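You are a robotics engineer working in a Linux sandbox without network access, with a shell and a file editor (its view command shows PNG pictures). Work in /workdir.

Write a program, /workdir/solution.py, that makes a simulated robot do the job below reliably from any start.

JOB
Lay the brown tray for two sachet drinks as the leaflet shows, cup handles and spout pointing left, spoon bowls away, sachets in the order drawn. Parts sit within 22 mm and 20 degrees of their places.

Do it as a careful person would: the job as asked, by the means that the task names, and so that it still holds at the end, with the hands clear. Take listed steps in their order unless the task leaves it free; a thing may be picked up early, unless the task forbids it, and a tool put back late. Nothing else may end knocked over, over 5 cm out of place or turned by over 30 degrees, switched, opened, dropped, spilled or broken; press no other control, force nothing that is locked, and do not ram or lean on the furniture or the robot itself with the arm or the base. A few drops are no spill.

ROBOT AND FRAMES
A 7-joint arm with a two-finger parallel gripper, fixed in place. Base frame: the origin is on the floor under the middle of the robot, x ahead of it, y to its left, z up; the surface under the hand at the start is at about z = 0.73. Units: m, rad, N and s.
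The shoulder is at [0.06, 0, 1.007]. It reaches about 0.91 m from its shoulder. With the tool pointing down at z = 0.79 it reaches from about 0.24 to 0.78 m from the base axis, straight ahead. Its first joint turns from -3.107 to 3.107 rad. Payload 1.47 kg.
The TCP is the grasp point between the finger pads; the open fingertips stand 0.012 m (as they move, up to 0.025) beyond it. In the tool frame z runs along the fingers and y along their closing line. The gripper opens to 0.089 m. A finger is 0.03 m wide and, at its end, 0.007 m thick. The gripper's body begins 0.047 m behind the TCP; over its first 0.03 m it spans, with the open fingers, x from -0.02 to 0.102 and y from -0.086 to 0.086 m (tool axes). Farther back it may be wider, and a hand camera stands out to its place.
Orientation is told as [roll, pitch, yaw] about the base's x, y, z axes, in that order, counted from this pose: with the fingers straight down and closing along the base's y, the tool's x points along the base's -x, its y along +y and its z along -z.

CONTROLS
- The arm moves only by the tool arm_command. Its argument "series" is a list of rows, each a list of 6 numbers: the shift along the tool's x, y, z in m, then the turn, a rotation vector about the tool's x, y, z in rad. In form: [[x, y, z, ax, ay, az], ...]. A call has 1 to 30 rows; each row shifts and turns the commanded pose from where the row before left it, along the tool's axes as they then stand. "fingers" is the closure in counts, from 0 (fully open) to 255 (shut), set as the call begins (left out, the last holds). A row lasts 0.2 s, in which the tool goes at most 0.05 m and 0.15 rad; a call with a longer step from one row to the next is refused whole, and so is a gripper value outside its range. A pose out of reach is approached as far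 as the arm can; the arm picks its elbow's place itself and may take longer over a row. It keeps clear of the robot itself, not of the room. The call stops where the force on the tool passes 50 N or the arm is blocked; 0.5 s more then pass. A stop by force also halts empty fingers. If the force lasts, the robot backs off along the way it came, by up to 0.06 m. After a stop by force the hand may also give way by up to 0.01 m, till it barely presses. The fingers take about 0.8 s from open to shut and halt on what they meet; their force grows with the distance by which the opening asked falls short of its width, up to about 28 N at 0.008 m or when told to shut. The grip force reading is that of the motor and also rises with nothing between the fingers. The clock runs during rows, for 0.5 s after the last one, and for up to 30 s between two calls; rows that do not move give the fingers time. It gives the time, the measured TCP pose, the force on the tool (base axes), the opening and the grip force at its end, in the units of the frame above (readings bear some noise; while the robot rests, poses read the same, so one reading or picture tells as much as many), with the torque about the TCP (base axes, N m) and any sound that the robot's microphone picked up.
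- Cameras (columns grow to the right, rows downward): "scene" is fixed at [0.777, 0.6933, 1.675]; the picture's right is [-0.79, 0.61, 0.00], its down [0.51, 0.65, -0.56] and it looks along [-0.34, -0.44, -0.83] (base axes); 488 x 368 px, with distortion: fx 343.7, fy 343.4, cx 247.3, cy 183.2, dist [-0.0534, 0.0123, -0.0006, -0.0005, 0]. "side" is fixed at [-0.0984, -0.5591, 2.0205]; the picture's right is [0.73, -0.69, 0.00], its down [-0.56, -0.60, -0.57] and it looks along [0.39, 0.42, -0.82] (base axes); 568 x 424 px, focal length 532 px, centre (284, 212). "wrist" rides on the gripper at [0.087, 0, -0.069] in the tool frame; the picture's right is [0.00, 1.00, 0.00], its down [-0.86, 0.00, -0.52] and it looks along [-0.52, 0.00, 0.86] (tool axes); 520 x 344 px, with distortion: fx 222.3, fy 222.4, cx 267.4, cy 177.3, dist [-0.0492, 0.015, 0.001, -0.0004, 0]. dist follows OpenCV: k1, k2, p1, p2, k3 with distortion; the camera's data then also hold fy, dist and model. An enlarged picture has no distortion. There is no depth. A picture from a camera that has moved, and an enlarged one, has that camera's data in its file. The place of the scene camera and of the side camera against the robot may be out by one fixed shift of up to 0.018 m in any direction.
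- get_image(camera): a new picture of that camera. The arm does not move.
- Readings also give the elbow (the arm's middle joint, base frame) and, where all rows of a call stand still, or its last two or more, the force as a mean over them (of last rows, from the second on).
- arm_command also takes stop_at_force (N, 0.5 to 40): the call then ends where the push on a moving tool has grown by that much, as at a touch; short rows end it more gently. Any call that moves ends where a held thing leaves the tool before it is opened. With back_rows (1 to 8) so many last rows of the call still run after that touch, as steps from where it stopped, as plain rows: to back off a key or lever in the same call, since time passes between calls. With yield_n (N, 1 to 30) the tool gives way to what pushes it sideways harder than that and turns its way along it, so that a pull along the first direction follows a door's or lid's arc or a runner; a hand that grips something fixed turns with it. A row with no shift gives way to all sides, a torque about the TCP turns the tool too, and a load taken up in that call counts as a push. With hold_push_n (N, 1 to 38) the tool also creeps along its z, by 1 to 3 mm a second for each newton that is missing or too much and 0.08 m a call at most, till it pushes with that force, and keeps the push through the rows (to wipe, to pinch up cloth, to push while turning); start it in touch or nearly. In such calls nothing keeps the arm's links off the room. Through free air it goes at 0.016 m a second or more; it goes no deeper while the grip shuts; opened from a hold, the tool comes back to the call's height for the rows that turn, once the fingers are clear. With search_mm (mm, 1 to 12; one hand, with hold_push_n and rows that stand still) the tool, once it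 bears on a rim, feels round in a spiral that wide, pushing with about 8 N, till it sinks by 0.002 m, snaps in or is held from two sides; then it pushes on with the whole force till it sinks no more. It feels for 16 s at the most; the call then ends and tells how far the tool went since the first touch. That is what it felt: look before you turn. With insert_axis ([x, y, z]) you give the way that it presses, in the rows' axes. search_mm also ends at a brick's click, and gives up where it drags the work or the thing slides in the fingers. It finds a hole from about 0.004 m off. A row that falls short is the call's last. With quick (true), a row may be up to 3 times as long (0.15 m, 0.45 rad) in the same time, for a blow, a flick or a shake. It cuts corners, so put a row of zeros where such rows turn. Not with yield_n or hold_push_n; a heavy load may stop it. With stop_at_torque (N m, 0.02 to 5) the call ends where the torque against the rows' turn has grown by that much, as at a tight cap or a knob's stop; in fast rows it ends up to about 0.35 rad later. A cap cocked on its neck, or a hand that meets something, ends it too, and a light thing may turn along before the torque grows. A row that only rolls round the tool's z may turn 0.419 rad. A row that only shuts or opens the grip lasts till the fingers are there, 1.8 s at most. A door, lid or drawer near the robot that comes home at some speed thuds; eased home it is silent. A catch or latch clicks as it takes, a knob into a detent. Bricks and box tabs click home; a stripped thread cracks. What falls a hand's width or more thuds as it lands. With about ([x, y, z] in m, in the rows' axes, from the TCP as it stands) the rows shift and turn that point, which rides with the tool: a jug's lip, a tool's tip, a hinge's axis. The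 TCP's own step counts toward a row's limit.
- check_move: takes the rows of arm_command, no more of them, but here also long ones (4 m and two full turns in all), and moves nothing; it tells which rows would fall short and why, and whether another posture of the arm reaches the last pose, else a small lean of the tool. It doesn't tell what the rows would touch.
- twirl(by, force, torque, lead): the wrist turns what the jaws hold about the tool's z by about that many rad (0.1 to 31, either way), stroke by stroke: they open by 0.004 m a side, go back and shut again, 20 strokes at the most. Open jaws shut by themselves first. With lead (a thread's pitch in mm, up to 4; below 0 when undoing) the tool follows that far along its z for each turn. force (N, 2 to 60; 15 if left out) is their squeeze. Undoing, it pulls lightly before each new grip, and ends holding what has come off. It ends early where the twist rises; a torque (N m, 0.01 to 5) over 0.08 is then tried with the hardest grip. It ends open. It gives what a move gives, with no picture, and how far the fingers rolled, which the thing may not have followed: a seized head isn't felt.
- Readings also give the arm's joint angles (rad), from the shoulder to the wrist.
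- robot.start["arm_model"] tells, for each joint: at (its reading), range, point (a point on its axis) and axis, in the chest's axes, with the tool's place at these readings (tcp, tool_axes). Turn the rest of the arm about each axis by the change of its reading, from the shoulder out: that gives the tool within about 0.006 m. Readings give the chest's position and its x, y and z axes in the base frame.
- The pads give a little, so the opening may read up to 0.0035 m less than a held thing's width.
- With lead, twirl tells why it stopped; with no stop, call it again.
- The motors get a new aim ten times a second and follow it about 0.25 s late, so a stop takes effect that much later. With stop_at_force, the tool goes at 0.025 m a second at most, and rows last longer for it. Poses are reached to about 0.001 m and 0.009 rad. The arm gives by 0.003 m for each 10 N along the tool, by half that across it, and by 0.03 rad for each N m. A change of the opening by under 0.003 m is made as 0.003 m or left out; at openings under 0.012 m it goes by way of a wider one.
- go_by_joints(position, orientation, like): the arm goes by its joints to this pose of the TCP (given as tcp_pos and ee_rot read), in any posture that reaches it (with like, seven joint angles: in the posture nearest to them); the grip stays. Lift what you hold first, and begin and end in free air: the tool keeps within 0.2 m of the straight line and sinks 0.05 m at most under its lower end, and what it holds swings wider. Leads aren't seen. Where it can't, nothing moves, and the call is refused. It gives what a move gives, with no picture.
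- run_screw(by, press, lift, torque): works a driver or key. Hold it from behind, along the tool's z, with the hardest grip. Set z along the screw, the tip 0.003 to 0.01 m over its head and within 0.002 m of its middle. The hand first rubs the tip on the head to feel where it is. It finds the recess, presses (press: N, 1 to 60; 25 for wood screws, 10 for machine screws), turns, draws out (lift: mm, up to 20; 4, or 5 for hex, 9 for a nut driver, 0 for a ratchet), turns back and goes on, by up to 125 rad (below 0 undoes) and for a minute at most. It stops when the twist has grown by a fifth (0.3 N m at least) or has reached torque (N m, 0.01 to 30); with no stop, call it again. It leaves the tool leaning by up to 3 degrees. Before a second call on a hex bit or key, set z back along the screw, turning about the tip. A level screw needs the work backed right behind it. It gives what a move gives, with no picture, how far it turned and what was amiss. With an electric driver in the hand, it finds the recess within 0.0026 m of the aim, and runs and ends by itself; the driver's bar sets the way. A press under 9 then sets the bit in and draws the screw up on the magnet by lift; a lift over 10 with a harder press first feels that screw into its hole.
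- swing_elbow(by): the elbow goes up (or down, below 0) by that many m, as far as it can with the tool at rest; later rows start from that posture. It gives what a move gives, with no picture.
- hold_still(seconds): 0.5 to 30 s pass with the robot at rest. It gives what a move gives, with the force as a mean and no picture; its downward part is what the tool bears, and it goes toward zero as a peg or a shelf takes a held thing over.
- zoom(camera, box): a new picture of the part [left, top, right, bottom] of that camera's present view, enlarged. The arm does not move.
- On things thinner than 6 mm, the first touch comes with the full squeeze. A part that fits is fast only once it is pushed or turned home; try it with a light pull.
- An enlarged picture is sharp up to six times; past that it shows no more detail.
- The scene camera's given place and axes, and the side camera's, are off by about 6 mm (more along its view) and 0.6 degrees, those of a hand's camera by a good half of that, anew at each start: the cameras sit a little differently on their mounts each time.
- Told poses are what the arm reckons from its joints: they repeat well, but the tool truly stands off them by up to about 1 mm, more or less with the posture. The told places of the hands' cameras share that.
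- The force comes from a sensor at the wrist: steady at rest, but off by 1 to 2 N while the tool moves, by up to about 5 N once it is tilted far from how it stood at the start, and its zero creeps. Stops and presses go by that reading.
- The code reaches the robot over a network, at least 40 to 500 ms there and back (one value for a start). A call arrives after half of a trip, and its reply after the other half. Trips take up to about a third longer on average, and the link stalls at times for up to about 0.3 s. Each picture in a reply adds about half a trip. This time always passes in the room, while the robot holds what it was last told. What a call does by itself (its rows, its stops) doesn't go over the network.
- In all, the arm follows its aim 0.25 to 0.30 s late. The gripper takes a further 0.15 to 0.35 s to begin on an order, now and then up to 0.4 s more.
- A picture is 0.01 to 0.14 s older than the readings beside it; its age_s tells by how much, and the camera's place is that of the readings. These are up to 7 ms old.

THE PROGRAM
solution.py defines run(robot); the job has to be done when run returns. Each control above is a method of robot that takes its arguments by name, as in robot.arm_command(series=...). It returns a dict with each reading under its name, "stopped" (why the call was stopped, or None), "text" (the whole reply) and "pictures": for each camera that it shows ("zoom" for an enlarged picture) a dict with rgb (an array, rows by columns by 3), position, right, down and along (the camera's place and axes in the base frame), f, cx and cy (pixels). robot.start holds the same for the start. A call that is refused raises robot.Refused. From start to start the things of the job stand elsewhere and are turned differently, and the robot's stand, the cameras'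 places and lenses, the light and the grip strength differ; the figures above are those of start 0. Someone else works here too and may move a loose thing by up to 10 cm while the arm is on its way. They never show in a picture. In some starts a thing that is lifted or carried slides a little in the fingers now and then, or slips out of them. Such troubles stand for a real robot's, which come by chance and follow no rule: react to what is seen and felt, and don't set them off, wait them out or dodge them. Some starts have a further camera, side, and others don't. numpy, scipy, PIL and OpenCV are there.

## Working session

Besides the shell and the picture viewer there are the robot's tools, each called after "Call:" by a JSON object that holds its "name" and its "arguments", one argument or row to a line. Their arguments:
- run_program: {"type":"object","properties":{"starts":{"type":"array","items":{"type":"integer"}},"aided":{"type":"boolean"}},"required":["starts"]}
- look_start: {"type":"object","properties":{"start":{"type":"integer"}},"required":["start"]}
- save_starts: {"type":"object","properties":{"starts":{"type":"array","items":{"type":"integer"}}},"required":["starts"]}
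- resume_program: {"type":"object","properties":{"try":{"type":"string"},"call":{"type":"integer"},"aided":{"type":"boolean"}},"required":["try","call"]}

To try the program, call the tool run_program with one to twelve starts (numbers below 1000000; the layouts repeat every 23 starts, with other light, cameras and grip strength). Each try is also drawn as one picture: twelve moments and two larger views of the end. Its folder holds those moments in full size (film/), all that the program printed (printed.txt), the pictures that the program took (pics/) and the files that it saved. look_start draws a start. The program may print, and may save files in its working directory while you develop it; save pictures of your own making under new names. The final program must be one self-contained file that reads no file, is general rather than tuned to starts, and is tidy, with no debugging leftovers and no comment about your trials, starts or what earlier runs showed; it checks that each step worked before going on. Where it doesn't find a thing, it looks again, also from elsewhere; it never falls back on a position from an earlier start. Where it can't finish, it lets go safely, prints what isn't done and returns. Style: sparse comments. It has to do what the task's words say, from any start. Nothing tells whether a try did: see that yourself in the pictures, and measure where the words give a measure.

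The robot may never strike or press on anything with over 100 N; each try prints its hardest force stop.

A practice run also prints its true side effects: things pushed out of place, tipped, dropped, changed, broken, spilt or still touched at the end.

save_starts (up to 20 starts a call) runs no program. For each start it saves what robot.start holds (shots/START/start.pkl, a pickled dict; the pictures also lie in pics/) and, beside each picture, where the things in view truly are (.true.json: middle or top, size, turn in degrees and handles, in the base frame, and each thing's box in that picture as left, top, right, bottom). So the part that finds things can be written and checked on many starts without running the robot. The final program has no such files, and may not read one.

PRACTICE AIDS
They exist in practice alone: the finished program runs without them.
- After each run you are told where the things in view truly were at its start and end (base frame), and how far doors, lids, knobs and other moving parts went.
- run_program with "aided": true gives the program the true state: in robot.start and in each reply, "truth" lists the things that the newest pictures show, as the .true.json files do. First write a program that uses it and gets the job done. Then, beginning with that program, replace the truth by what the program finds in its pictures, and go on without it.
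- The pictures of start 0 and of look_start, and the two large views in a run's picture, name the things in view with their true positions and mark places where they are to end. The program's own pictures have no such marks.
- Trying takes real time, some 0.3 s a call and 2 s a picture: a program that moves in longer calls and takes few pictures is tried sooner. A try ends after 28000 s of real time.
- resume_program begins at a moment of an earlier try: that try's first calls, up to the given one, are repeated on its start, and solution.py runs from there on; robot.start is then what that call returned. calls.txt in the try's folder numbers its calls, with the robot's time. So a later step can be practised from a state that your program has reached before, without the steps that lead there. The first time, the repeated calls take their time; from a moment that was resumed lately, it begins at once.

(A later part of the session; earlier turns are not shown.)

Call:
{"name": "run_program", "arguments": {
  "starts": [619,624,625,626,627,628,629,630,631,632,633,634]
}}

```text
start 619: the program ran to its end; ended at 1101 s after 583 calls; force stops 0; side effects: none; picture: runs/040_start619/film.png
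truly, at the start (base frame, m): serving tray middle [0.47, -0.06, 0.74], turned -90.0 degrees; saucer middle [0.359, 0.271, 0.739], turned -94.0 degrees; cup middle [0.568, 0.248, 0.76], turned -21.0 degrees; spoon middle [0.529, 0.39, 0.809], turned -159.0 degrees; saucer middle [0.362, -0.444, 0.739], turned -93.0 degrees; cup middle [0.529, -0.364, 0.76], turned 25.0 degrees; spoon middle [0.532, 0.411, 0.809], turned 139.0 degrees; sachet rack middle [0.493, -0.581, 0.746], turned 88.0 degrees; orange sachet middle [0.696, -0.375, 0.775], turned -90.0 degrees; lemon sachet middle [0.632, -0.375, 0.775], turned -90.0 degrees; berry sachet middle [0.664, -0.375, 0.775], turned -90.0 degrees; hot water pot middle [0.783, 0.29, 0.776], turned -71.0 degrees; pot lid middle [0.392, 0.45, 0.743], turned -150.0 degrees; sugar bowl middle [0.578, -0.492, 0.757], turned 87.0 degrees; sugar lid middle [0.33, -0.581, 0.743], turned -112.0 degrees
truly, at the end (base frame, m): serving tray middle [0.47, -0.06, 0.74], turned -90.0 degrees; saucer middle [0.409, 0.075, 0.744], turned 136.0 degrees; cup middle [0.415, 0.091, 0.77], turned 87.0 degrees; spoon middle [0.429, -0.234, 0.742], turned 0.0 degrees; saucer middle [0.41, -0.129, 0.744], turned 11.0 degrees; cup middle [0.413, -0.12, 0.77], turned 88.0 degrees; spoon middle [0.425, -0.024, 0.742], turned 0.0 degrees; sachet rack middle [0.548, 0.083, 0.751], turned -179.0 degrees; orange sachet middle [0.547, 0.114, 0.78], turned 0.0 degrees; lemon sachet middle [0.549, 0.082, 0.78], turned 1.0 degrees; berry sachet middle [0.549, 0.049, 0.78], turned 1.0 degrees; hot water pot middle [0.559, -0.108, 0.781], turned -91.0 degrees; pot lid middle [0.56, -0.103, 0.834], turned 132.0 degrees; sugar bowl middle [0.567, -0.231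, 0.762], turned 115.0 degrees; sugar lid middle [0.567, -0.231, 0.797], turned -83.0 degrees; spoon pot middle [0.544, 0.401, 0.78], turned -91.0 degrees
truly, parts that move: light switch rocker turns from -7 (shut) to 7 (open) degrees: 7 at the start, 7 to 7 on the way, 7 at the end
left saucer: it has been moved
left saucer: it slipped in the fingers
sugar bowl: it slipped in the fingers
The tray is laid.
t 1100 calls 583 pics 201 cpu 85 real 631

start 624: the program ran to its end; ended at 853 s after 520 calls; force stops 0; side effects: none; picture: runs/040_start624/film.png
truly, at the start (base frame, m): serving tray middle [0.47, -0.01, 0.74], turned -90.0 degrees; saucer middle [0.351, 0.325, 0.739], turned -96.0 degrees; cup middle [0.529, 0.295, 0.76], turned -25.0 degrees; spoon middle [0.537, 0.426, 0.809], turned -178.0 degrees; saucer middle [0.342, -0.399, 0.739], turned 107.0 degrees; cup middle [0.529, -0.314, 0.76], turned 25.0 degrees; spoon middle [0.546, 0.445, 0.809], turned 120.0 degrees; sachet rack middle [0.817, -0.324, 0.746], turned 76.0 degrees; orange sachet middle [0.696, -0.325, 0.775], turned -90.0 degrees; lemon sachet middle [0.632, -0.325, 0.775], turned -90.0 degrees; berry sachet middle [0.664, -0.325, 0.775], turned -90.0 degrees; hot water pot middle [0.756, 0.365, 0.776], turned -30.0 degrees; pot lid middle [0.327, 0.491, 0.744], turned -109.0 degrees; sugar bowl middle [0.556, -0.504, 0.757], turned -61.0 degrees; sugar lid middle [0.426, -0.567, 0.743], turned 137.0 degrees
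truly, at the end (base frame, m): serving tray middle [0.47, -0.01, 0.74], turned -90.0 degrees; saucer middle [0.41, 0.13, 0.744], turned 158.0 degrees; cup middle [0.415, 0.146, 0.77], turned 88.0 degrees; spoon middle [0.427, -0.181, 0.742], turned -5.0 degrees; saucer middle [0.412, -0.078, 0.744], turned -163.0 degrees; cup middle [0.414, -0.069, 0.77], turned 89.0 degrees; spoon middle [0.429, 0.027, 0.742], turned -1.0 degrees; sachet rack middle [0.557, 0.136, 0.751], turned -179.0 degrees; orange sachet middle [0.557, 0.168, 0.78], turned 0.0 degrees; lemon sachet middle [0.557, 0.136, 0.78], turned 1.0 degrees; berry sachet middle [0.558, 0.102, 0.78], turned 1.0 degrees; hot water pot middle [0.559, -0.055, 0.781], turned -90.0 degrees; pot lid middle [0.559, -0.05, 0.834], turned -169.0 degrees; sugar bowl middle [0.566, -0.179, 0.762], turned -32.0 degrees; sugar lid middle [0.567, -0.178, 0.797], turned -177.0 degrees; spoon pot middle [0.554, 0.43, 0.78], turned -112.0 degrees
truly, parts that move: light switch rocker turns from -7 (shut) to 7 (open) degrees: 7 at the start, 7 to 7 on the way, 7 at the end
The tray is laid.
t 853 calls 520 pics 182 cpu 68 real 526

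start 625: the program ran to its end; ended at 971 s after 524 calls; force stops 0; side effects: none; picture: runs/040_start625/film.png
truly, at the start (base frame, m): serving tray middle [0.455, -0.069, 0.74], turned -88.0 degrees; saucer middle [0.303, 0.314, 0.739], turned -101.0 degrees; cup middle [0.476, 0.242, 0.76], turned -18.0 degrees; spoon middle [0.48, 0.369, 0.809], turned -158.0 degrees; saucer middle [0.291, -0.44, 0.739], turned -101.0 degrees; cup middle [0.451, -0.395, 0.76], turned 77.0 degrees; spoon middle [0.482, 0.39, 0.809], turned 139.0 degrees; sachet rack middle [0.56, -0.532, 0.746], turned -171.0 degrees; orange sachet middle [0.646, -0.375, 0.775], turned -90.0 degrees; lemon sachet middle [0.582, -0.375, 0.775], turned -90.0 degrees; berry sachet middle [0.614, -0.375, 0.775], turned -90.0 degrees; hot water pot middle [0.65, 0.363, 0.776], turned 150.0 degrees; pot lid middle [0.284, 0.511, 0.743], turned 62.0 degrees; sugar bowl middle [0.665, -0.505, 0.757], turned -66.0 degrees; sugar lid middle [0.308, -0.593, 0.743], turned -54.0 degrees; spoon pot middle [0.495, 0.379, 0.78], turned -93.0 degrees
truly, at the end (base frame, m): serving tray middle [0.455, -0.069, 0.74], turned -88.0 degrees; saucer middle [0.392, 0.066, 0.744], turned -159.0 degrees; cup middle [0.396, 0.082, 0.77], turned 88.0 degrees; spoon middle [0.42, -0.244, 0.742], turned 2.0 degrees; saucer middle [0.399, -0.143, 0.744], turned 7.0 degrees; cup middle [0.398, -0.133, 0.77], turned 91.0 degrees; spoon middle [0.409, -0.039, 0.742], turned 3.0 degrees; sachet rack middle [0.535, 0.077, 0.751], turned -178.0 degrees; orange sachet middle [0.536, 0.107, 0.78], turned 2.0 degrees; lemon sachet middle [0.536, 0.078, 0.78], turned 2.0 degrees; berry sachet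 middle [0.537, 0.046, 0.78], turned 3.0 degrees; hot water pot middle [0.546, -0.114, 0.781], turned -88.0 degrees; pot lid middle [0.546, -0.109, 0.834], turned -11.0 degrees; sugar bowl middle [0.558, -0.238, 0.762], turned -65.0 degrees; sugar lid middle [0.559, -0.238, 0.797], turned -22.0 degrees; spoon pot middle [0.495, 0.38, 0.78], turned -91.0 degrees
The tray is laid.
t 971 calls 524 pics 182 cpu 64 real 538

start 626: the program ran to its end; ended at 863 s after 525 calls; force stops 0; side effects: none; picture: runs/040_start626/film.png
truly, at the start (base frame, m): serving tray middle [0.47, -0.06, 0.74], turned -90.0 degrees; saucer middle [0.346, 0.3, 0.739], turned -95.0 degrees; cup middle [0.548, 0.249, 0.76], turned -20.0 degrees; spoon middle [0.507, 0.392, 0.809], turned -161.0 degrees; saucer middle [0.353, -0.399, 0.739], turned -96.0 degrees; cup middle [0.532, -0.372, 0.76], turned 29.0 degrees; spoon middle [0.511, 0.413, 0.809], turned 137.0 degrees; sachet rack middle [0.46, -0.547, 0.746], turned -104.0 degrees; orange sachet middle [0.696, -0.375, 0.775], turned -90.0 degrees; lemon sachet middle [0.632, -0.375, 0.775], turned -90.0 degrees; berry sachet middle [0.664, -0.375, 0.775], turned -90.0 degrees; hot water pot middle [0.714, 0.255, 0.776], turned -7.0 degrees; pot lid middle [0.642, 0.436, 0.744], turned -63.0 degrees; sugar bowl middle [0.741, -0.486, 0.757], turned -54.0 degrees; sugar lid middle [0.323, -0.573, 0.743], turned -18.0 degrees; spoon pot middle [0.523, 0.401, 0.78], turned -95.0 degrees
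truly, at the end (base frame, m): serving tray middle [0.47, -0.06, 0.74], turned -90.0 degrees; saucer middle [0.41, 0.078, 0.744], turned -170.0 degrees; cup middle [0.413, 0.093, 0.77], turned 89.0 degrees; spoon middle [0.428, -0.235, 0.742], turned 0.0 degrees; saucer middle [0.411, -0.13, 0.744], turned -6.0 degrees; cup middle [0.411, -0.12, 0.77], turned 90.0 degrees; spoon middle [0.425, -0.028, 0.742], turned -1.0 degrees; sachet rack middle [0.55, 0.084, 0.751], turned 0.0 degrees; orange sachet middle [0.55, 0.116, 0.78], turned -1.0 degrees; lemon sachet middle [0.55, 0.084, 0.78], turned 0.0 degrees; berry sachet middle [0.55, 0.05, 0.78], turned 1.0 degrees; hot water pot middle [0.559, -0.107, 0.781], turned -88.0 degrees; pot lid middle [0.559, -0.102, 0.834], turned -109.0 degrees; sugar bowl middle [0.567, -0.231, 0.762], turned -70.0 degrees; sugar lid middle [0.567, -0.231, 0.797], turned 11.0 degrees; spoon pot middle [0.52, 0.409, 0.78], turned -85.0 degrees
truly, parts that move: light switch rocker turns from -7 (shut) to 7 (open) degrees: 7 at the start, 7 to 7 on the way, 7 at the end
The tray is laid.
t 863 calls 525 pics 182 cpu 71 real 535

start 627: the program ran to its end; ended at 820 s after 523 calls; force stops 0; side effects: none; picture: runs/040_start627/film.png
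truly, at the start (base frame, m): serving tray middle [0.42, 0.09, 0.74], turned -90.0 degrees; saucer middle [0.311, 0.425, 0.739], turned -95.0 degrees; cup middle [0.479, 0.395, 0.76], turned -25.0 degrees; saucer middle [0.304, -0.235, 0.739], turned -99.0 degrees; cup middle [0.479, -0.214, 0.76], turned 25.0 degrees; spoon middle [0.492, 0.537, 0.809], turned 140.0 degrees; sachet rack middle [0.456, -0.369, 0.746], turned 14.0 degrees; orange sachet middle [0.646, -0.225, 0.775], turned -90.0 degrees; lemon sachet middle [0.582, -0.225, 0.775], turned -90.0 degrees; berry sachet middle [0.614, -0.225, 0.775], turned -90.0 degrees; hot water pot middle [0.696, 0.487, 0.776], turned -141.0 degrees; pot lid middle [0.309, 0.569, 0.744], turned -130.0 degrees; sugar bowl middle [0.688, -0.329, 0.757], turned 142.0 degrees; sugar lid middle [0.293, -0.415, 0.743], turned 128.0 degrees; spoon pot middle [0.505, 0.526, 0.78], turned -92.0 degrees
truly, at the end (base frame, m): serving tray middle [0.42, 0.09, 0.74], turned -90.0 degrees; saucer middle [0.36, 0.23, 0.744], turned 100.0 degrees; cup middle [0.361, 0.241, 0.77], turned 93.0 degrees; spoon middle [0.38, -0.086, 0.742], turned -1.0 degrees; saucer middle [0.359, 0.016, 0.744], turned -53.0 degrees; cup middle [0.362, 0.025, 0.77], turned 89.0 degrees; spoon middle [0.377, 0.126, 0.742], turned -1.0 degrees; sachet rack middle [0.505, 0.231, 0.751], turned -179.0 degrees; orange sachet middle [0.504, 0.263, 0.78], turned 0.0 degrees; lemon sachet middle [0.505, 0.233, 0.78], turned 1.0 degrees; berry sachet middle [0.505, 0.198, 0.78], turned 1.0 degrees; hot water pot middle [0.511, 0.039, 0.781], turned -89.0 degrees; pot lid middle [0.512, 0.044, 0.834], turned 170.0 degrees; sugar bowl middle [0.517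, -0.082, 0.762], turned 158.0 degrees; sugar lid middle [0.518, -0.082, 0.797], turned 173.0 degrees; leaflet middle [0.707, 0.124, 0.863], turned -84.0 degrees
truly, parts that move: light switch rocker turns from -7 (shut) to 7 (open) degrees: 7 at the start, 7 to 7 on the way, 7 at the end
The tray is laid.
t 820 calls 523 pics 182 cpu 66 real 528

start 628: the program ran to its end; ended at 819 s after 524 calls; force stops 0; side effects: none; picture: runs/040_start628/film.png
truly, at the start (base frame, m): serving tray middle [0.42, 0.04, 0.74], turned -90.0 degrees; saucer middle [0.289, 0.36, 0.739], turned -91.0 degrees; cup middle [0.471, 0.347, 0.76], turned -12.0 degrees; spoon middle [0.476, 0.512, 0.809], turned -144.0 degrees; saucer middle [0.277, -0.313, 0.739], turned -111.0 degrees; cup middle [0.479, -0.264, 0.76], turned 25.0 degrees; spoon middle [0.473, 0.532, 0.809], turned 154.0 degrees; sachet rack middle [0.45, -0.39, 0.746], turned 0.0 degrees; orange sachet middle [0.646, -0.275, 0.775], turned -90.0 degrees; lemon sachet middle [0.582, -0.275, 0.775], turned -90.0 degrees; berry sachet middle [0.614, -0.275, 0.775], turned -90.0 degrees; hot water pot middle [0.659, 0.353, 0.776], turned -70.0 degrees; pot lid middle [0.337, 0.547, 0.743], turned -88.0 degrees; sugar bowl middle [0.565, -0.452, 0.757], turned -150.0 degrees; sugar lid middle [0.438, -0.493, 0.743], turned -41.0 degrees; spoon pot middle [0.488, 0.525, 0.78], turned -78.0 degrees
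truly, at the end (base frame, m): serving tray middle [0.42, 0.04, 0.74], turned -90.0 degrees; saucer middle [0.362, 0.179, 0.744], turned 163.0 degrees; cup middle [0.366, 0.196, 0.77], turned 88.0 degrees; spoon middle [0.383, -0.134, 0.742], turned 0.0 degrees; saucer middle [0.364, -0.031, 0.744], turned -65.0 degrees; cup middle [0.367, -0.021, 0.77], turned 90.0 degrees; spoon middle [0.378, 0.075, 0.742], turned 1.0 degrees; sachet rack middle [0.508, 0.185, 0.751], turned 1.0 degrees; orange sachet middle [0.507, 0.218, 0.78], turned 1.0 degrees; lemon sachet middle [0.508, 0.185, 0.78], turned 1.0 degrees; berry sachet middle [0.508, 0.154, 0.78], turned 1.0 degrees; hot water pot middle [0.51, -0.007, 0.781], turned -89.0 degrees; pot lid middle [0.508, -0.002, 0.834], turned -148.0 degrees; sugar bowl middle [0.517, -0.129, 0.762], turned -119.0 degrees; sugar lid middle [0.518, -0.128, 0.797], turned -10.0 degrees; leaflet middle [0.712, -0.006, 0.863], turned -87.0 degrees
truly, parts that move: light switch rocker turns from -7 (shut) to 7 (open) degrees: 7 at the start, 7 to 7 on the way, 7 at the end
The tray is laid.
t 819 calls 524 pics 182 cpu 65 real 509

start 629: the program ran to its end; ended at 838 s after 542 calls; force stops 0; side effects: none; picture: runs/040_start629/film.png
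truly, at the start (base frame, m): serving tray middle [0.47, -0.01, 0.74], turned -90.0 degrees; saucer middle [0.315, 0.378, 0.739], turned -114.0 degrees; cup middle [0.521, 0.297, 0.76], turned -27.0 degrees; spoon middle [0.584, 0.434, 0.809], turned -149.0 degrees; saucer middle [0.35, -0.35, 0.739], turned -84.0 degrees; cup middle [0.529, -0.314, 0.76], turned 25.0 degrees; spoon middle [0.583, 0.455, 0.809], turned 148.0 degrees; sachet rack middle [0.533, -0.475, 0.746], turned -6.0 degrees; orange sachet middle [0.696, -0.325, 0.775], turned -90.0 degrees; lemon sachet middle [0.632, -0.325, 0.775], turned -90.0 degrees; berry sachet middle [0.664, -0.325, 0.775], turned -90.0 degrees; hot water pot middle [0.723, 0.38, 0.776], turned -80.0 degrees; pot lid middle [0.365, 0.547, 0.743], turned -134.0 degrees; sugar bowl middle [0.746, -0.456, 0.757], turned -35.0 degrees; sugar lid middle [0.438, -0.559, 0.743], turned 19.0 degrees; leaflet middle [0.77, -0.033, 0.863], turned -96.0 degrees
truly, at the end (base frame, m): serving tray middle [0.47, -0.01, 0.74], turned -90.0 degrees; saucer middle [0.411, 0.125, 0.744], turned 141.0 degrees; cup middle [0.415, 0.139, 0.77], turned 90.0 degrees; spoon middle [0.429, -0.188, 0.742], turned 2.0 degrees; saucer middle [0.41, -0.081, 0.744], turned -10.0 degrees; cup middle [0.412, -0.073, 0.77], turned 89.0 degrees; spoon middle [0.425, 0.021, 0.742], turned 1.0 degrees; sachet rack middle [0.549, 0.134, 0.751], turned 0.0 degrees; orange sachet middle [0.55, 0.164, 0.78], turned 0.0 degrees; lemon sachet middle [0.55, 0.132, 0.78], turned 0.0 degrees; berry sachet middle [0.549, 0.1, 0.78], turned 1.0 degrees; hot water pot middle [0.559, -0.06, 0.781], turned -90.0 degrees; pot lid middle [0.559, -0.055, 0.834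], turned 164.0 degrees; sugar bowl middle [0.566, -0.182, 0.762], turned -49.0 degrees; sugar lid middle [0.567, -0.182, 0.797], turned 64.0 degrees; spoon pot middle [0.596, 0.449, 0.78], turned -78.0 degrees
truly, parts that move: light switch rocker turns from -7 (shut) to 7 (open) degrees: 7 at the start, 7 to 7 on the way, 7 at the end
pot lid: it has been moved
The tray is laid.
t 838 calls 542 pics 189 cpu 67 real 529

start 630: the program ran to its end; ended at 854 s after 522 calls; force stops 0; side effects: none; picture: runs/040_start630/film.png
truly, at the start (base frame, m): serving tray middle [0.42, 0.04, 0.74], turned -90.0 degrees; saucer middle [0.302, 0.377, 0.739], turned -104.0 degrees; cup middle [0.494, 0.356, 0.76], turned -3.0 degrees; spoon middle [0.493, 0.505, 0.809], turned -154.0 degrees; saucer middle [0.301, -0.301, 0.739], turned -98.0 degrees; cup middle [0.479, -0.264, 0.76], turned 25.0 degrees; spoon middle [0.493, 0.525, 0.809], turned 144.0 degrees; sachet rack middle [0.496, -0.431, 0.746], turned -93.0 degrees; orange sachet middle [0.646, -0.275, 0.775], turned -90.0 degrees; lemon sachet middle [0.582, -0.275, 0.775], turned -90.0 degrees; berry sachet middle [0.614, -0.275, 0.775], turned -90.0 degrees; hot water pot middle [0.649, 0.325, 0.776], turned -115.0 degrees; pot lid middle [0.295, 0.564, 0.743], turned 169.0 degrees; sugar bowl middle [0.607, -0.411, 0.757], turned -150.0 degrees; sugar lid middle [0.319, -0.467, 0.743], turned 119.0 degrees; leaflet middle [0.737, 0.002, 0.863], turned -78.0 degrees
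truly, at the end (base frame, m): serving tray middle [0.42, 0.04, 0.74], turned -90.0 degrees; saucer middle [0.354, 0.173, 0.744], turned 153.0 degrees; cup middle [0.357, 0.19, 0.77], turned 90.0 degrees; spoon middle [0.374, -0.135, 0.742], turned -1.0 degrees; saucer middle [0.362, -0.031, 0.744], turned -53.0 degrees; cup middle [0.363, -0.021, 0.77], turned 91.0 degrees; spoon middle [0.373, 0.075, 0.742], turned 1.0 degrees; sachet rack middle [0.498, 0.186, 0.751], turned 1.0 degrees; orange sachet middle [0.499, 0.218, 0.78], turned 0.0 degrees; lemon sachet middle [0.498, 0.187, 0.78], turned 1.0 degrees; berry sachet middle [0.498, 0.154, 0.78], turned 2.0 degrees; hot water pot middle [0.507, -0.008, 0.781], turned -90.0 degrees; pot lid middle [0.506, -0.003, 0.834], turned 105.0 degrees; sugar bowl middle [0.515, -0.131, 0.762], turned -135.0 degrees; sugar lid middle [0.515, -0.13, 0.797], turned 164.0 degrees; spoon pot middle [0.507, 0.515, 0.78], turned -88.0 degrees
The tray is laid.
t 853 calls 522 pics 182 cpu 66 real 523

start 631: the program ran to its end; ended at 966 s after 595 calls; force stops 0; side effects: none; picture: runs/040_start631/film.png
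truly, at the start (base frame, m): serving tray middle [0.42, -0.01, 0.74], turned -90.0 degrees; saucer middle [0.355, 0.307, 0.739], turned -92.0 degrees; cup middle [0.518, 0.309, 0.76], turned 5.0 degrees; spoon middle [0.462, 0.459, 0.809], turned -150.0 degrees; saucer middle [0.294, -0.358, 0.739], turned -89.0 degrees; cup middle [0.479, -0.314, 0.76], turned 25.0 degrees; spoon middle [0.461, 0.48, 0.809], turned 147.0 degrees; sachet rack middle [0.444, -0.475, 0.746], turned 8.0 degrees; orange sachet middle [0.646, -0.325, 0.775], turned -90.0 degrees; lemon sachet middle [0.582, -0.325, 0.775], turned -90.0 degrees; berry sachet middle [0.614, -0.325, 0.775], turned -90.0 degrees; hot water pot middle [0.699, 0.327, 0.776], turned 34.0 degrees; pot lid middle [0.281, 0.503, 0.743], turned 77.0 degrees; sugar bowl middle [0.557, -0.522, 0.757], turned -164.0 degrees; sugar lid middle [0.616, -0.431, 0.743], turned -78.0 degrees; spoon pot middle [0.476, 0.471, 0.78], turned -85.0 degrees
truly, at the end (base frame, m): serving tray middle [0.42, -0.01, 0.74], turned -90.0 degrees; saucer middle [0.361, 0.126, 0.744], turned 149.0 degrees; cup middle [0.367, 0.141, 0.77], turned 90.0 degrees; spoon middle [0.379, -0.186, 0.742], turned 1.0 degrees; saucer middle [0.362, -0.082, 0.744], turned 2.0 degrees; cup middle [0.366, -0.073, 0.77], turned 89.0 degrees; spoon middle [0.375, 0.024, 0.742], turned 0.0 degrees; sachet rack middle [0.505, 0.13, 0.751], turned -179.0 degrees; orange sachet middle [0.505, 0.161, 0.78], turned 0.0 degrees; lemon sachet middle [0.504, 0.132, 0.78], turned 1.0 degrees; berry sachet middle [0.507, 0.096, 0.78], turned 1.0 degrees; hot water pot middle [0.511, -0.057, 0.781], turned -90.0 degrees; pot lid middle [0.512, -0.053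, 0.834], turned -62.0 degrees; sugar bowl middle [0.517, -0.18, 0.762], turned -148.0 degrees; sugar lid middle [0.518, -0.179, 0.797], turned -63.0 degrees; leaflet middle [0.71, 0.003, 0.863], turned -98.0 degrees
truly, parts that move: light switch rocker turns from -7 (shut) to 7 (open) degrees: 7 at the start, 7 to 7 on the way, 7 at the end
right spoon: it slipped in the fingers
pot lid: it slipped in the fingers
lemon sachet: its way was barred
The tray is laid.
t 966 calls 595 pics 200 cpu 78 real 582

start 632: the program ran to its end; ended at 1044 s after 537 calls; force stops 0; side effects: none; picture: runs/040_start632/film.png
truly, at the start (base frame, m): serving tray middle [0.47, -0.06, 0.74], turned -90.0 degrees; saucer middle [0.338, 0.295, 0.739], turned -86.0 degrees; cup middle [0.571, 0.282, 0.76], turned -2.0 degrees; spoon middle [0.529, 0.402, 0.809], turned -177.0 degrees; saucer middle [0.339, -0.412, 0.739], turned -5.0 degrees; cup middle [0.488, -0.374, 0.76], turned 96.0 degrees; spoon middle [0.538, 0.421, 0.809], turned 120.0 degrees; sachet rack middle [0.491, -0.547, 0.746], turned 117.0 degrees; orange sachet middle [0.696, -0.375, 0.775], turned -90.0 degrees; lemon sachet middle [0.632, -0.375, 0.775], turned -90.0 degrees; berry sachet middle [0.664, -0.375, 0.775], turned -90.0 degrees; hot water pot middle [0.704, 0.315, 0.776], turned -75.0 degrees; pot lid middle [0.385, 0.494, 0.743], turned -88.0 degrees; sugar bowl middle [0.677, -0.51, 0.757], turned 6.0 degrees; sugar lid middle [0.326, -0.561, 0.743], turned 56.0 degrees; leaflet middle [0.771, -0.061, 0.863], turned -78.0 degrees
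truly, at the end (base frame, m): serving tray middle [0.47, -0.06, 0.74], turned -90.0 degrees; saucer middle [0.411, 0.079, 0.744], turned 154.0 degrees; cup middle [0.415, 0.094, 0.77], turned 89.0 degrees; spoon middle [0.426, -0.23, 0.742], turned -1.0 degrees; saucer middle [0.41, -0.132, 0.744], turned 100.0 degrees; cup middle [0.407, -0.123, 0.77], turned 90.0 degrees; spoon middle [0.423, -0.022, 0.742], turned -1.0 degrees; sachet rack middle [0.553, 0.08, 0.751], turned 180.0 degrees; orange sachet middle [0.554, 0.112, 0.78], turned -1.0 degrees; lemon sachet middle [0.553, 0.08, 0.78], turned -1.0 degrees; berry sachet middle [0.553, 0.046, 0.78], turned 0.0 degrees; hot water pot middle [0.557, -0.112, 0.781], turned -90.0 degrees; pot lid middle [0.556, -0.11, 0.834], turned -163.0 degrees; sugar bowl middle [0.565, -0.233, 0.762], turned 36.0 degrees; sugar lid middle [0.566, -0.233, 0.797], turned 86.0 degrees; spoon pot middle [0.546, 0.406, 0.78], turned -111.0 degrees
truly, parts that move: light switch rocker turns from -7 (shut) to 7 (open) degrees: 7 at the start, 7 to 7 on the way, 7 at the end
left saucer: it has been moved
The tray is laid.
t 1044 calls 537 pics 186 cpu 71 real 571

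start 633: the program ran to its end; ended at 804 s after 524 calls; force stops 0; side effects: none; picture: runs/040_start633/film.png
truly, at the start (base frame, m): serving tray middle [0.47, -0.01, 0.74], turned -90.0 degrees; saucer middle [0.356, 0.341, 0.739], turned -83.0 degrees; cup middle [0.526, 0.299, 0.76], turned -14.0 degrees; spoon middle [0.505, 0.415, 0.809], turned -156.0 degrees; saucer middle [0.35, -0.339, 0.739], turned -82.0 degrees; cup middle [0.529, -0.314, 0.76], turned 25.0 degrees; spoon middle [0.507, 0.436, 0.809], turned 142.0 degrees; sachet rack middle [0.373, -0.501, 0.746], turned -44.0 degrees; orange sachet middle [0.696, -0.325, 0.775], turned -90.0 degrees; lemon sachet middle [0.632, -0.325, 0.775], turned -90.0 degrees; berry sachet middle [0.664, -0.325, 0.775], turned -90.0 degrees; hot water pot middle [0.795, 0.33, 0.776], turned -28.0 degrees; pot lid middle [0.378, 0.596, 0.743], turned -37.0 degrees; sugar bowl middle [0.613, -0.483, 0.757], turned 165.0 degrees; sugar lid middle [0.511, -0.527, 0.743], turned 3.0 degrees; leaflet middle [0.78, 0.006, 0.863], turned -83.0 degrees
truly, at the end (base frame, m): serving tray middle [0.47, -0.01, 0.74], turned -90.0 degrees; saucer middle [0.409, 0.133, 0.744], turned 156.0 degrees; cup middle [0.414, 0.149, 0.77], turned 87.0 degrees; spoon middle [0.428, -0.184, 0.742], turned 0.0 degrees; saucer middle [0.41, -0.079, 0.744], turned 9.0 degrees; cup middle [0.412, -0.069, 0.77], turned 89.0 degrees; spoon middle [0.427, 0.023, 0.742], turned 1.0 degrees; sachet rack middle [0.554, 0.136, 0.751], turned 2.0 degrees; orange sachet middle [0.553, 0.167, 0.78], turned 1.0 degrees; lemon sachet middle [0.554, 0.137, 0.78], turned 2.0 degrees; berry sachet middle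 [0.554, 0.104, 0.78], turned 2.0 degrees; hot water pot middle [0.559, -0.054, 0.781], turned -88.0 degrees; pot lid middle [0.559, -0.049, 0.834], turned -101.0 degrees; sugar bowl middle [0.568, -0.179, 0.762], turned -179.0 degrees; sugar lid middle [0.568, -0.178, 0.797], turned 34.0 degrees; spoon pot middle [0.518, 0.432, 0.78], turned -81.0 degrees
truly, parts that move: light switch rocker turns from -7 (shut) to 7 (open) degrees: 7 at the start, 7 to 7 on the way, 7 at the end
The tray is laid.
t 804 calls 524 pics 182 cpu 68 real 515

start 634: the program ran to its end; ended at 978 s after 522 calls; force stops 0; side effects: none; picture: runs/040_start634/film.png
truly, at the start (base frame, m): serving tray middle [0.47, 0.04, 0.74], turned -90.0 degrees; saucer middle [0.362, 0.377, 0.739], turned -84.0 degrees; cup middle [0.544, 0.387, 0.76], turned 6.0 degrees; spoon middle [0.533, 0.507, 0.809], turned -171.0 degrees; saucer middle [0.357, -0.298, 0.739], turned -96.0 degrees; cup middle [0.529, -0.264, 0.76], turned 25.0 degrees; spoon middle [0.54, 0.526, 0.809], turned 127.0 degrees; sachet rack middle [0.562, -0.483, 0.746], turned -37.0 degrees; orange sachet middle [0.696, -0.275, 0.775], turned -90.0 degrees; lemon sachet middle [0.632, -0.275, 0.775], turned -90.0 degrees; berry sachet middle [0.664, -0.275, 0.775], turned -90.0 degrees; hot water pot middle [0.695, 0.386, 0.776], turned -102.0 degrees; pot lid middle [0.377, 0.529, 0.744], turned -36.0 degrees; sugar bowl middle [0.673, -0.432, 0.757], turned 63.0 degrees; sugar lid middle [0.333, -0.467, 0.743], turned 73.0 degrees; leaflet middle [0.787, 0.028, 0.863], turned -88.0 degrees
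truly, at the end (base frame, m): serving tray middle [0.47, 0.04, 0.74], turned -90.0 degrees; saucer middle [0.408, 0.177, 0.744], turned 172.0 degrees; cup middle [0.413, 0.193, 0.77], turned 88.0 degrees; spoon middle [0.429, -0.135, 0.742], turned 0.0 degrees; saucer middle [0.411, -0.032, 0.744], turned -51.0 degrees; cup middle [0.412, -0.021, 0.77], turned 90.0 degrees; spoon middle [0.431, 0.066, 0.742], turned 10.0 degrees; sachet rack middle [0.553, 0.186, 0.751], turned 1.0 degrees; orange sachet middle [0.554, 0.216, 0.78], turned 1.0 degrees; lemon sachet middle [0.554, 0.187, 0.78], turned 1.0 degrees; berry sachet middle [0.554, 0.152, 0.78], turned 1.0 degrees; hot water pot middle [0.558, -0.006, 0.781], turned -89.0 degrees; pot lid middle [0.558, -0.001, 0.834], turned -96.0 degrees; sugar bowl middle [0.567, -0.129, 0.762], turned 83.0 degrees; sugar lid middle [0.567, -0.128, 0.797], turned 115.0 degrees; spoon pot middle [0.55, 0.513, 0.78], turned -104.0 degrees
truly, parts that move: light switch rocker turns from -7 (shut) to 7 (open) degrees: 7 at the start, 7 to 7 on the way, 7 at the end
The tray is laid.
t 977 calls 522 pics 182 cpu 65 real 533
```

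```bash
cd /workdir && grep -B8 -A14 "way was barred" runs/040_start631/log.txt | cut -c1-170; grep -A8 "slipped" runs/040_start631/log.txt runs/040_start619/log.txt -h | grep -v "tray 0" | cut -c1-130
```

```text
 758 #467   fit[153] orange sachet 0.64 at [506.1 166.  739. ] moved [-1.9 -1.5  0. ] yaw -1 tilt 0  cpu 0.3
 758 #467    end orange sachet [-1.9 -1.5  0. ] yaw -1 tilt 0 True
 758 #467 LAY lemon sachet
 762 #471   fit[155] rack 0.69 at [507.1 135.8 735. ] moved [-1.   0.3  0. ] yaw 1 tilt 0  cpu 0.7
 767 #475   fit[157] lemon sachet 0.49 at [ 589.2 -324.1  734. ] moved [0.9 0.2 0. ] yaw 89 tilt 0  cpu 0.3
 767 #475    plan[14] tilt 25 open 75 cost 3.3 skew 0.0 h 0.89 cpu 0.4
 779 #479    shut 46.0
 791 #483       stopped stopped in row 11: the force on the tool changed by as much as was asked; the commanded po w 45.6
 810 #488 lemon sachet: its way was barred
 810 #488 LAY lemon sachet
 815 #492   fit[159] rack 0.69 at [507.2 135.7 735. ] moved [ 0.1 -0.1  0. ] yaw 1 tilt 0  cpu 0.7
 821 #496   fit[161] lemon sachet 0.50 at [ 589.  -323.2  734. ] moved [-0.2  0.9  0. ] yaw 90 tilt 0  cpu 0.4
 821 #496    plan[15] tilt 40 open 75 cost 3.2 skew 0.0 h 0.89 cpu 0.3
 834 #500    shut 45.6
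 852 #505    set [-0.9  0.1  1.5] w 46.0
 859 #511   fit[163] lemon sachet 0.44 at [505.4 134.4 739. ] moved [-1.7 -1.3  0. ] yaw 1 tilt 0  cpu 0.4
 859 #511    end lemon sachet [-1.7 -1.3  0. ] yaw -0 tilt 0 True
 859 #511 LAY berry sachet
 863 #515   fit[165] rack 0.45 at [506.9 130.7 735. ] moved [-0.3 -5.1  0. ] yaw 2 tilt 0  cpu 0.6
 869 #519   fit[167] berry sachet 0.66 at [ 614.2 -324.6  734. ] moved [ 0.  -0.1  0. ] yaw 89 tilt 0  cpu 0.3
 869 #519    plan[16] tilt 0 open 22 cost 0.0 skew 0.0 h 0.90 cpu 0.3
 879 #523    shut 6.5
 900 #529    set [0.5 0.5 0.3] w 6.5
 199 #136 right spoon: it slipped in the fingers
 199 #136 LAY right spoon
 207 #144   fit[64] spoon beaker 0.45 at [474.1 470.8 730. ] moved [0.1 0.2 0. ] yaw 0 tilt 0  cpu 0.1
 212 #148   fit[66] spoon 0.52 at [431.  498.1 860.5] moved [-1.1 -1.2  1.2] yaw 149 tilt 122  cpu 0.1
 216 #152   fit[68] spoon 0.47 at [412.3 418.  857.5] moved [ -3.7 -16.6 127.5] yaw -139 tilt 34  cpu 5.9
 225 #156   fit[70] spoon 0.63 at [412.8 417.2 857.9] moved [ 0.5 -0.8  0.4] yaw -138 tilt 35  cpu 0.2
 225 #156    plan[1] tilt 15 open 50 cost 0.0 skew 0 h 0.96 cpu 0.2
 233 #160    shut 37.9
--
 671 #421 pot lid: it slipped in the fingers
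 671 #421 LAY pot lid
 677 #425   fit[143] pot 0.44 at [511.8 -52.1 735. ] moved [ 0.  -0.2  0. ] yaw 91 tilt 0  cpu 0.3
 681 #429   fit[145] pot lid 0.69 at [280.7 502.  730. ] moved [-0.3 -1.8  0. ] yaw 0 tilt 0  cpu 2.4
 681 #429    plan[12] tilt 0 open 36 cost 0.0 skew 0.0 h 0.90 cpu 0.3
 696 #433    shut 14.9
 709 #438    set [-0.   0.   0.3] w 14.9
 714 #444   fit[147] pot lid 0.56 at [512.8 -52.1 821. ] moved [ 1. -0.  0.] yaw 0 tilt 0  cpu 0.1
 714 #444    end pot lid [ 1. -0.  0.] yaw -0 tilt 0 True
--
 406 #209 left saucer: it slipped in the fingers
 406 #209 LAY left saucer
 417 #217   fit[86] saucer 0.66 at [363.8 111.  744.7] moved [ -2.2 -10.4  14.7] yaw 65 tilt 13  cpu 2.7
 417 #217    plan[4] tilt 45 open 16 cost 0.0 skew 0.0 h 0.86 cpu 0.5
 434 #222    shut 7.6
 453 #230    set [-0.6 -0.6  2.5] w 6.8
 462 #236   fit[89] saucer 0.93 at [410.  74. 735.] moved [-2.9 -3.7  0. ] yaw 0 tilt 0  cpu 0.1
 462 #236    end left saucer [-2.9 -3.7  0. ] yaw 0 tilt 0 True
--
 550 #281 sugar bowl: it slipped in the fingers
 550 #281 LAY sugar bowl
 559 #289   fit[105] sugar bowl 0.42 at [ 417.9 -492.5  730. ] moved [ 37.3 -40.8   0. ] yaw 0 tilt 0  cpu 3.3
 567 #293   fit[107] sugar bowl 0.49 at [ 418.1 -492.5  730. ] moved [0.2 0.  0. ] yaw 0 tilt 0  cpu 3.3
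 567 #293    plan[7] tilt 0 open 76 cost 0.0 skew 0.0 h 0.83 cpu 0.5
 582 #298    shut 58.0
 594 #303    set [ 0.2 -0.6  0.4] w 58.0
 602 #309   fit[110] sugar bowl 0.49 at [ 566.7 -232.7  735. ] moved [ 0.8 -1.3  0. ] yaw 0 tilt 0  cpu 0.1
```

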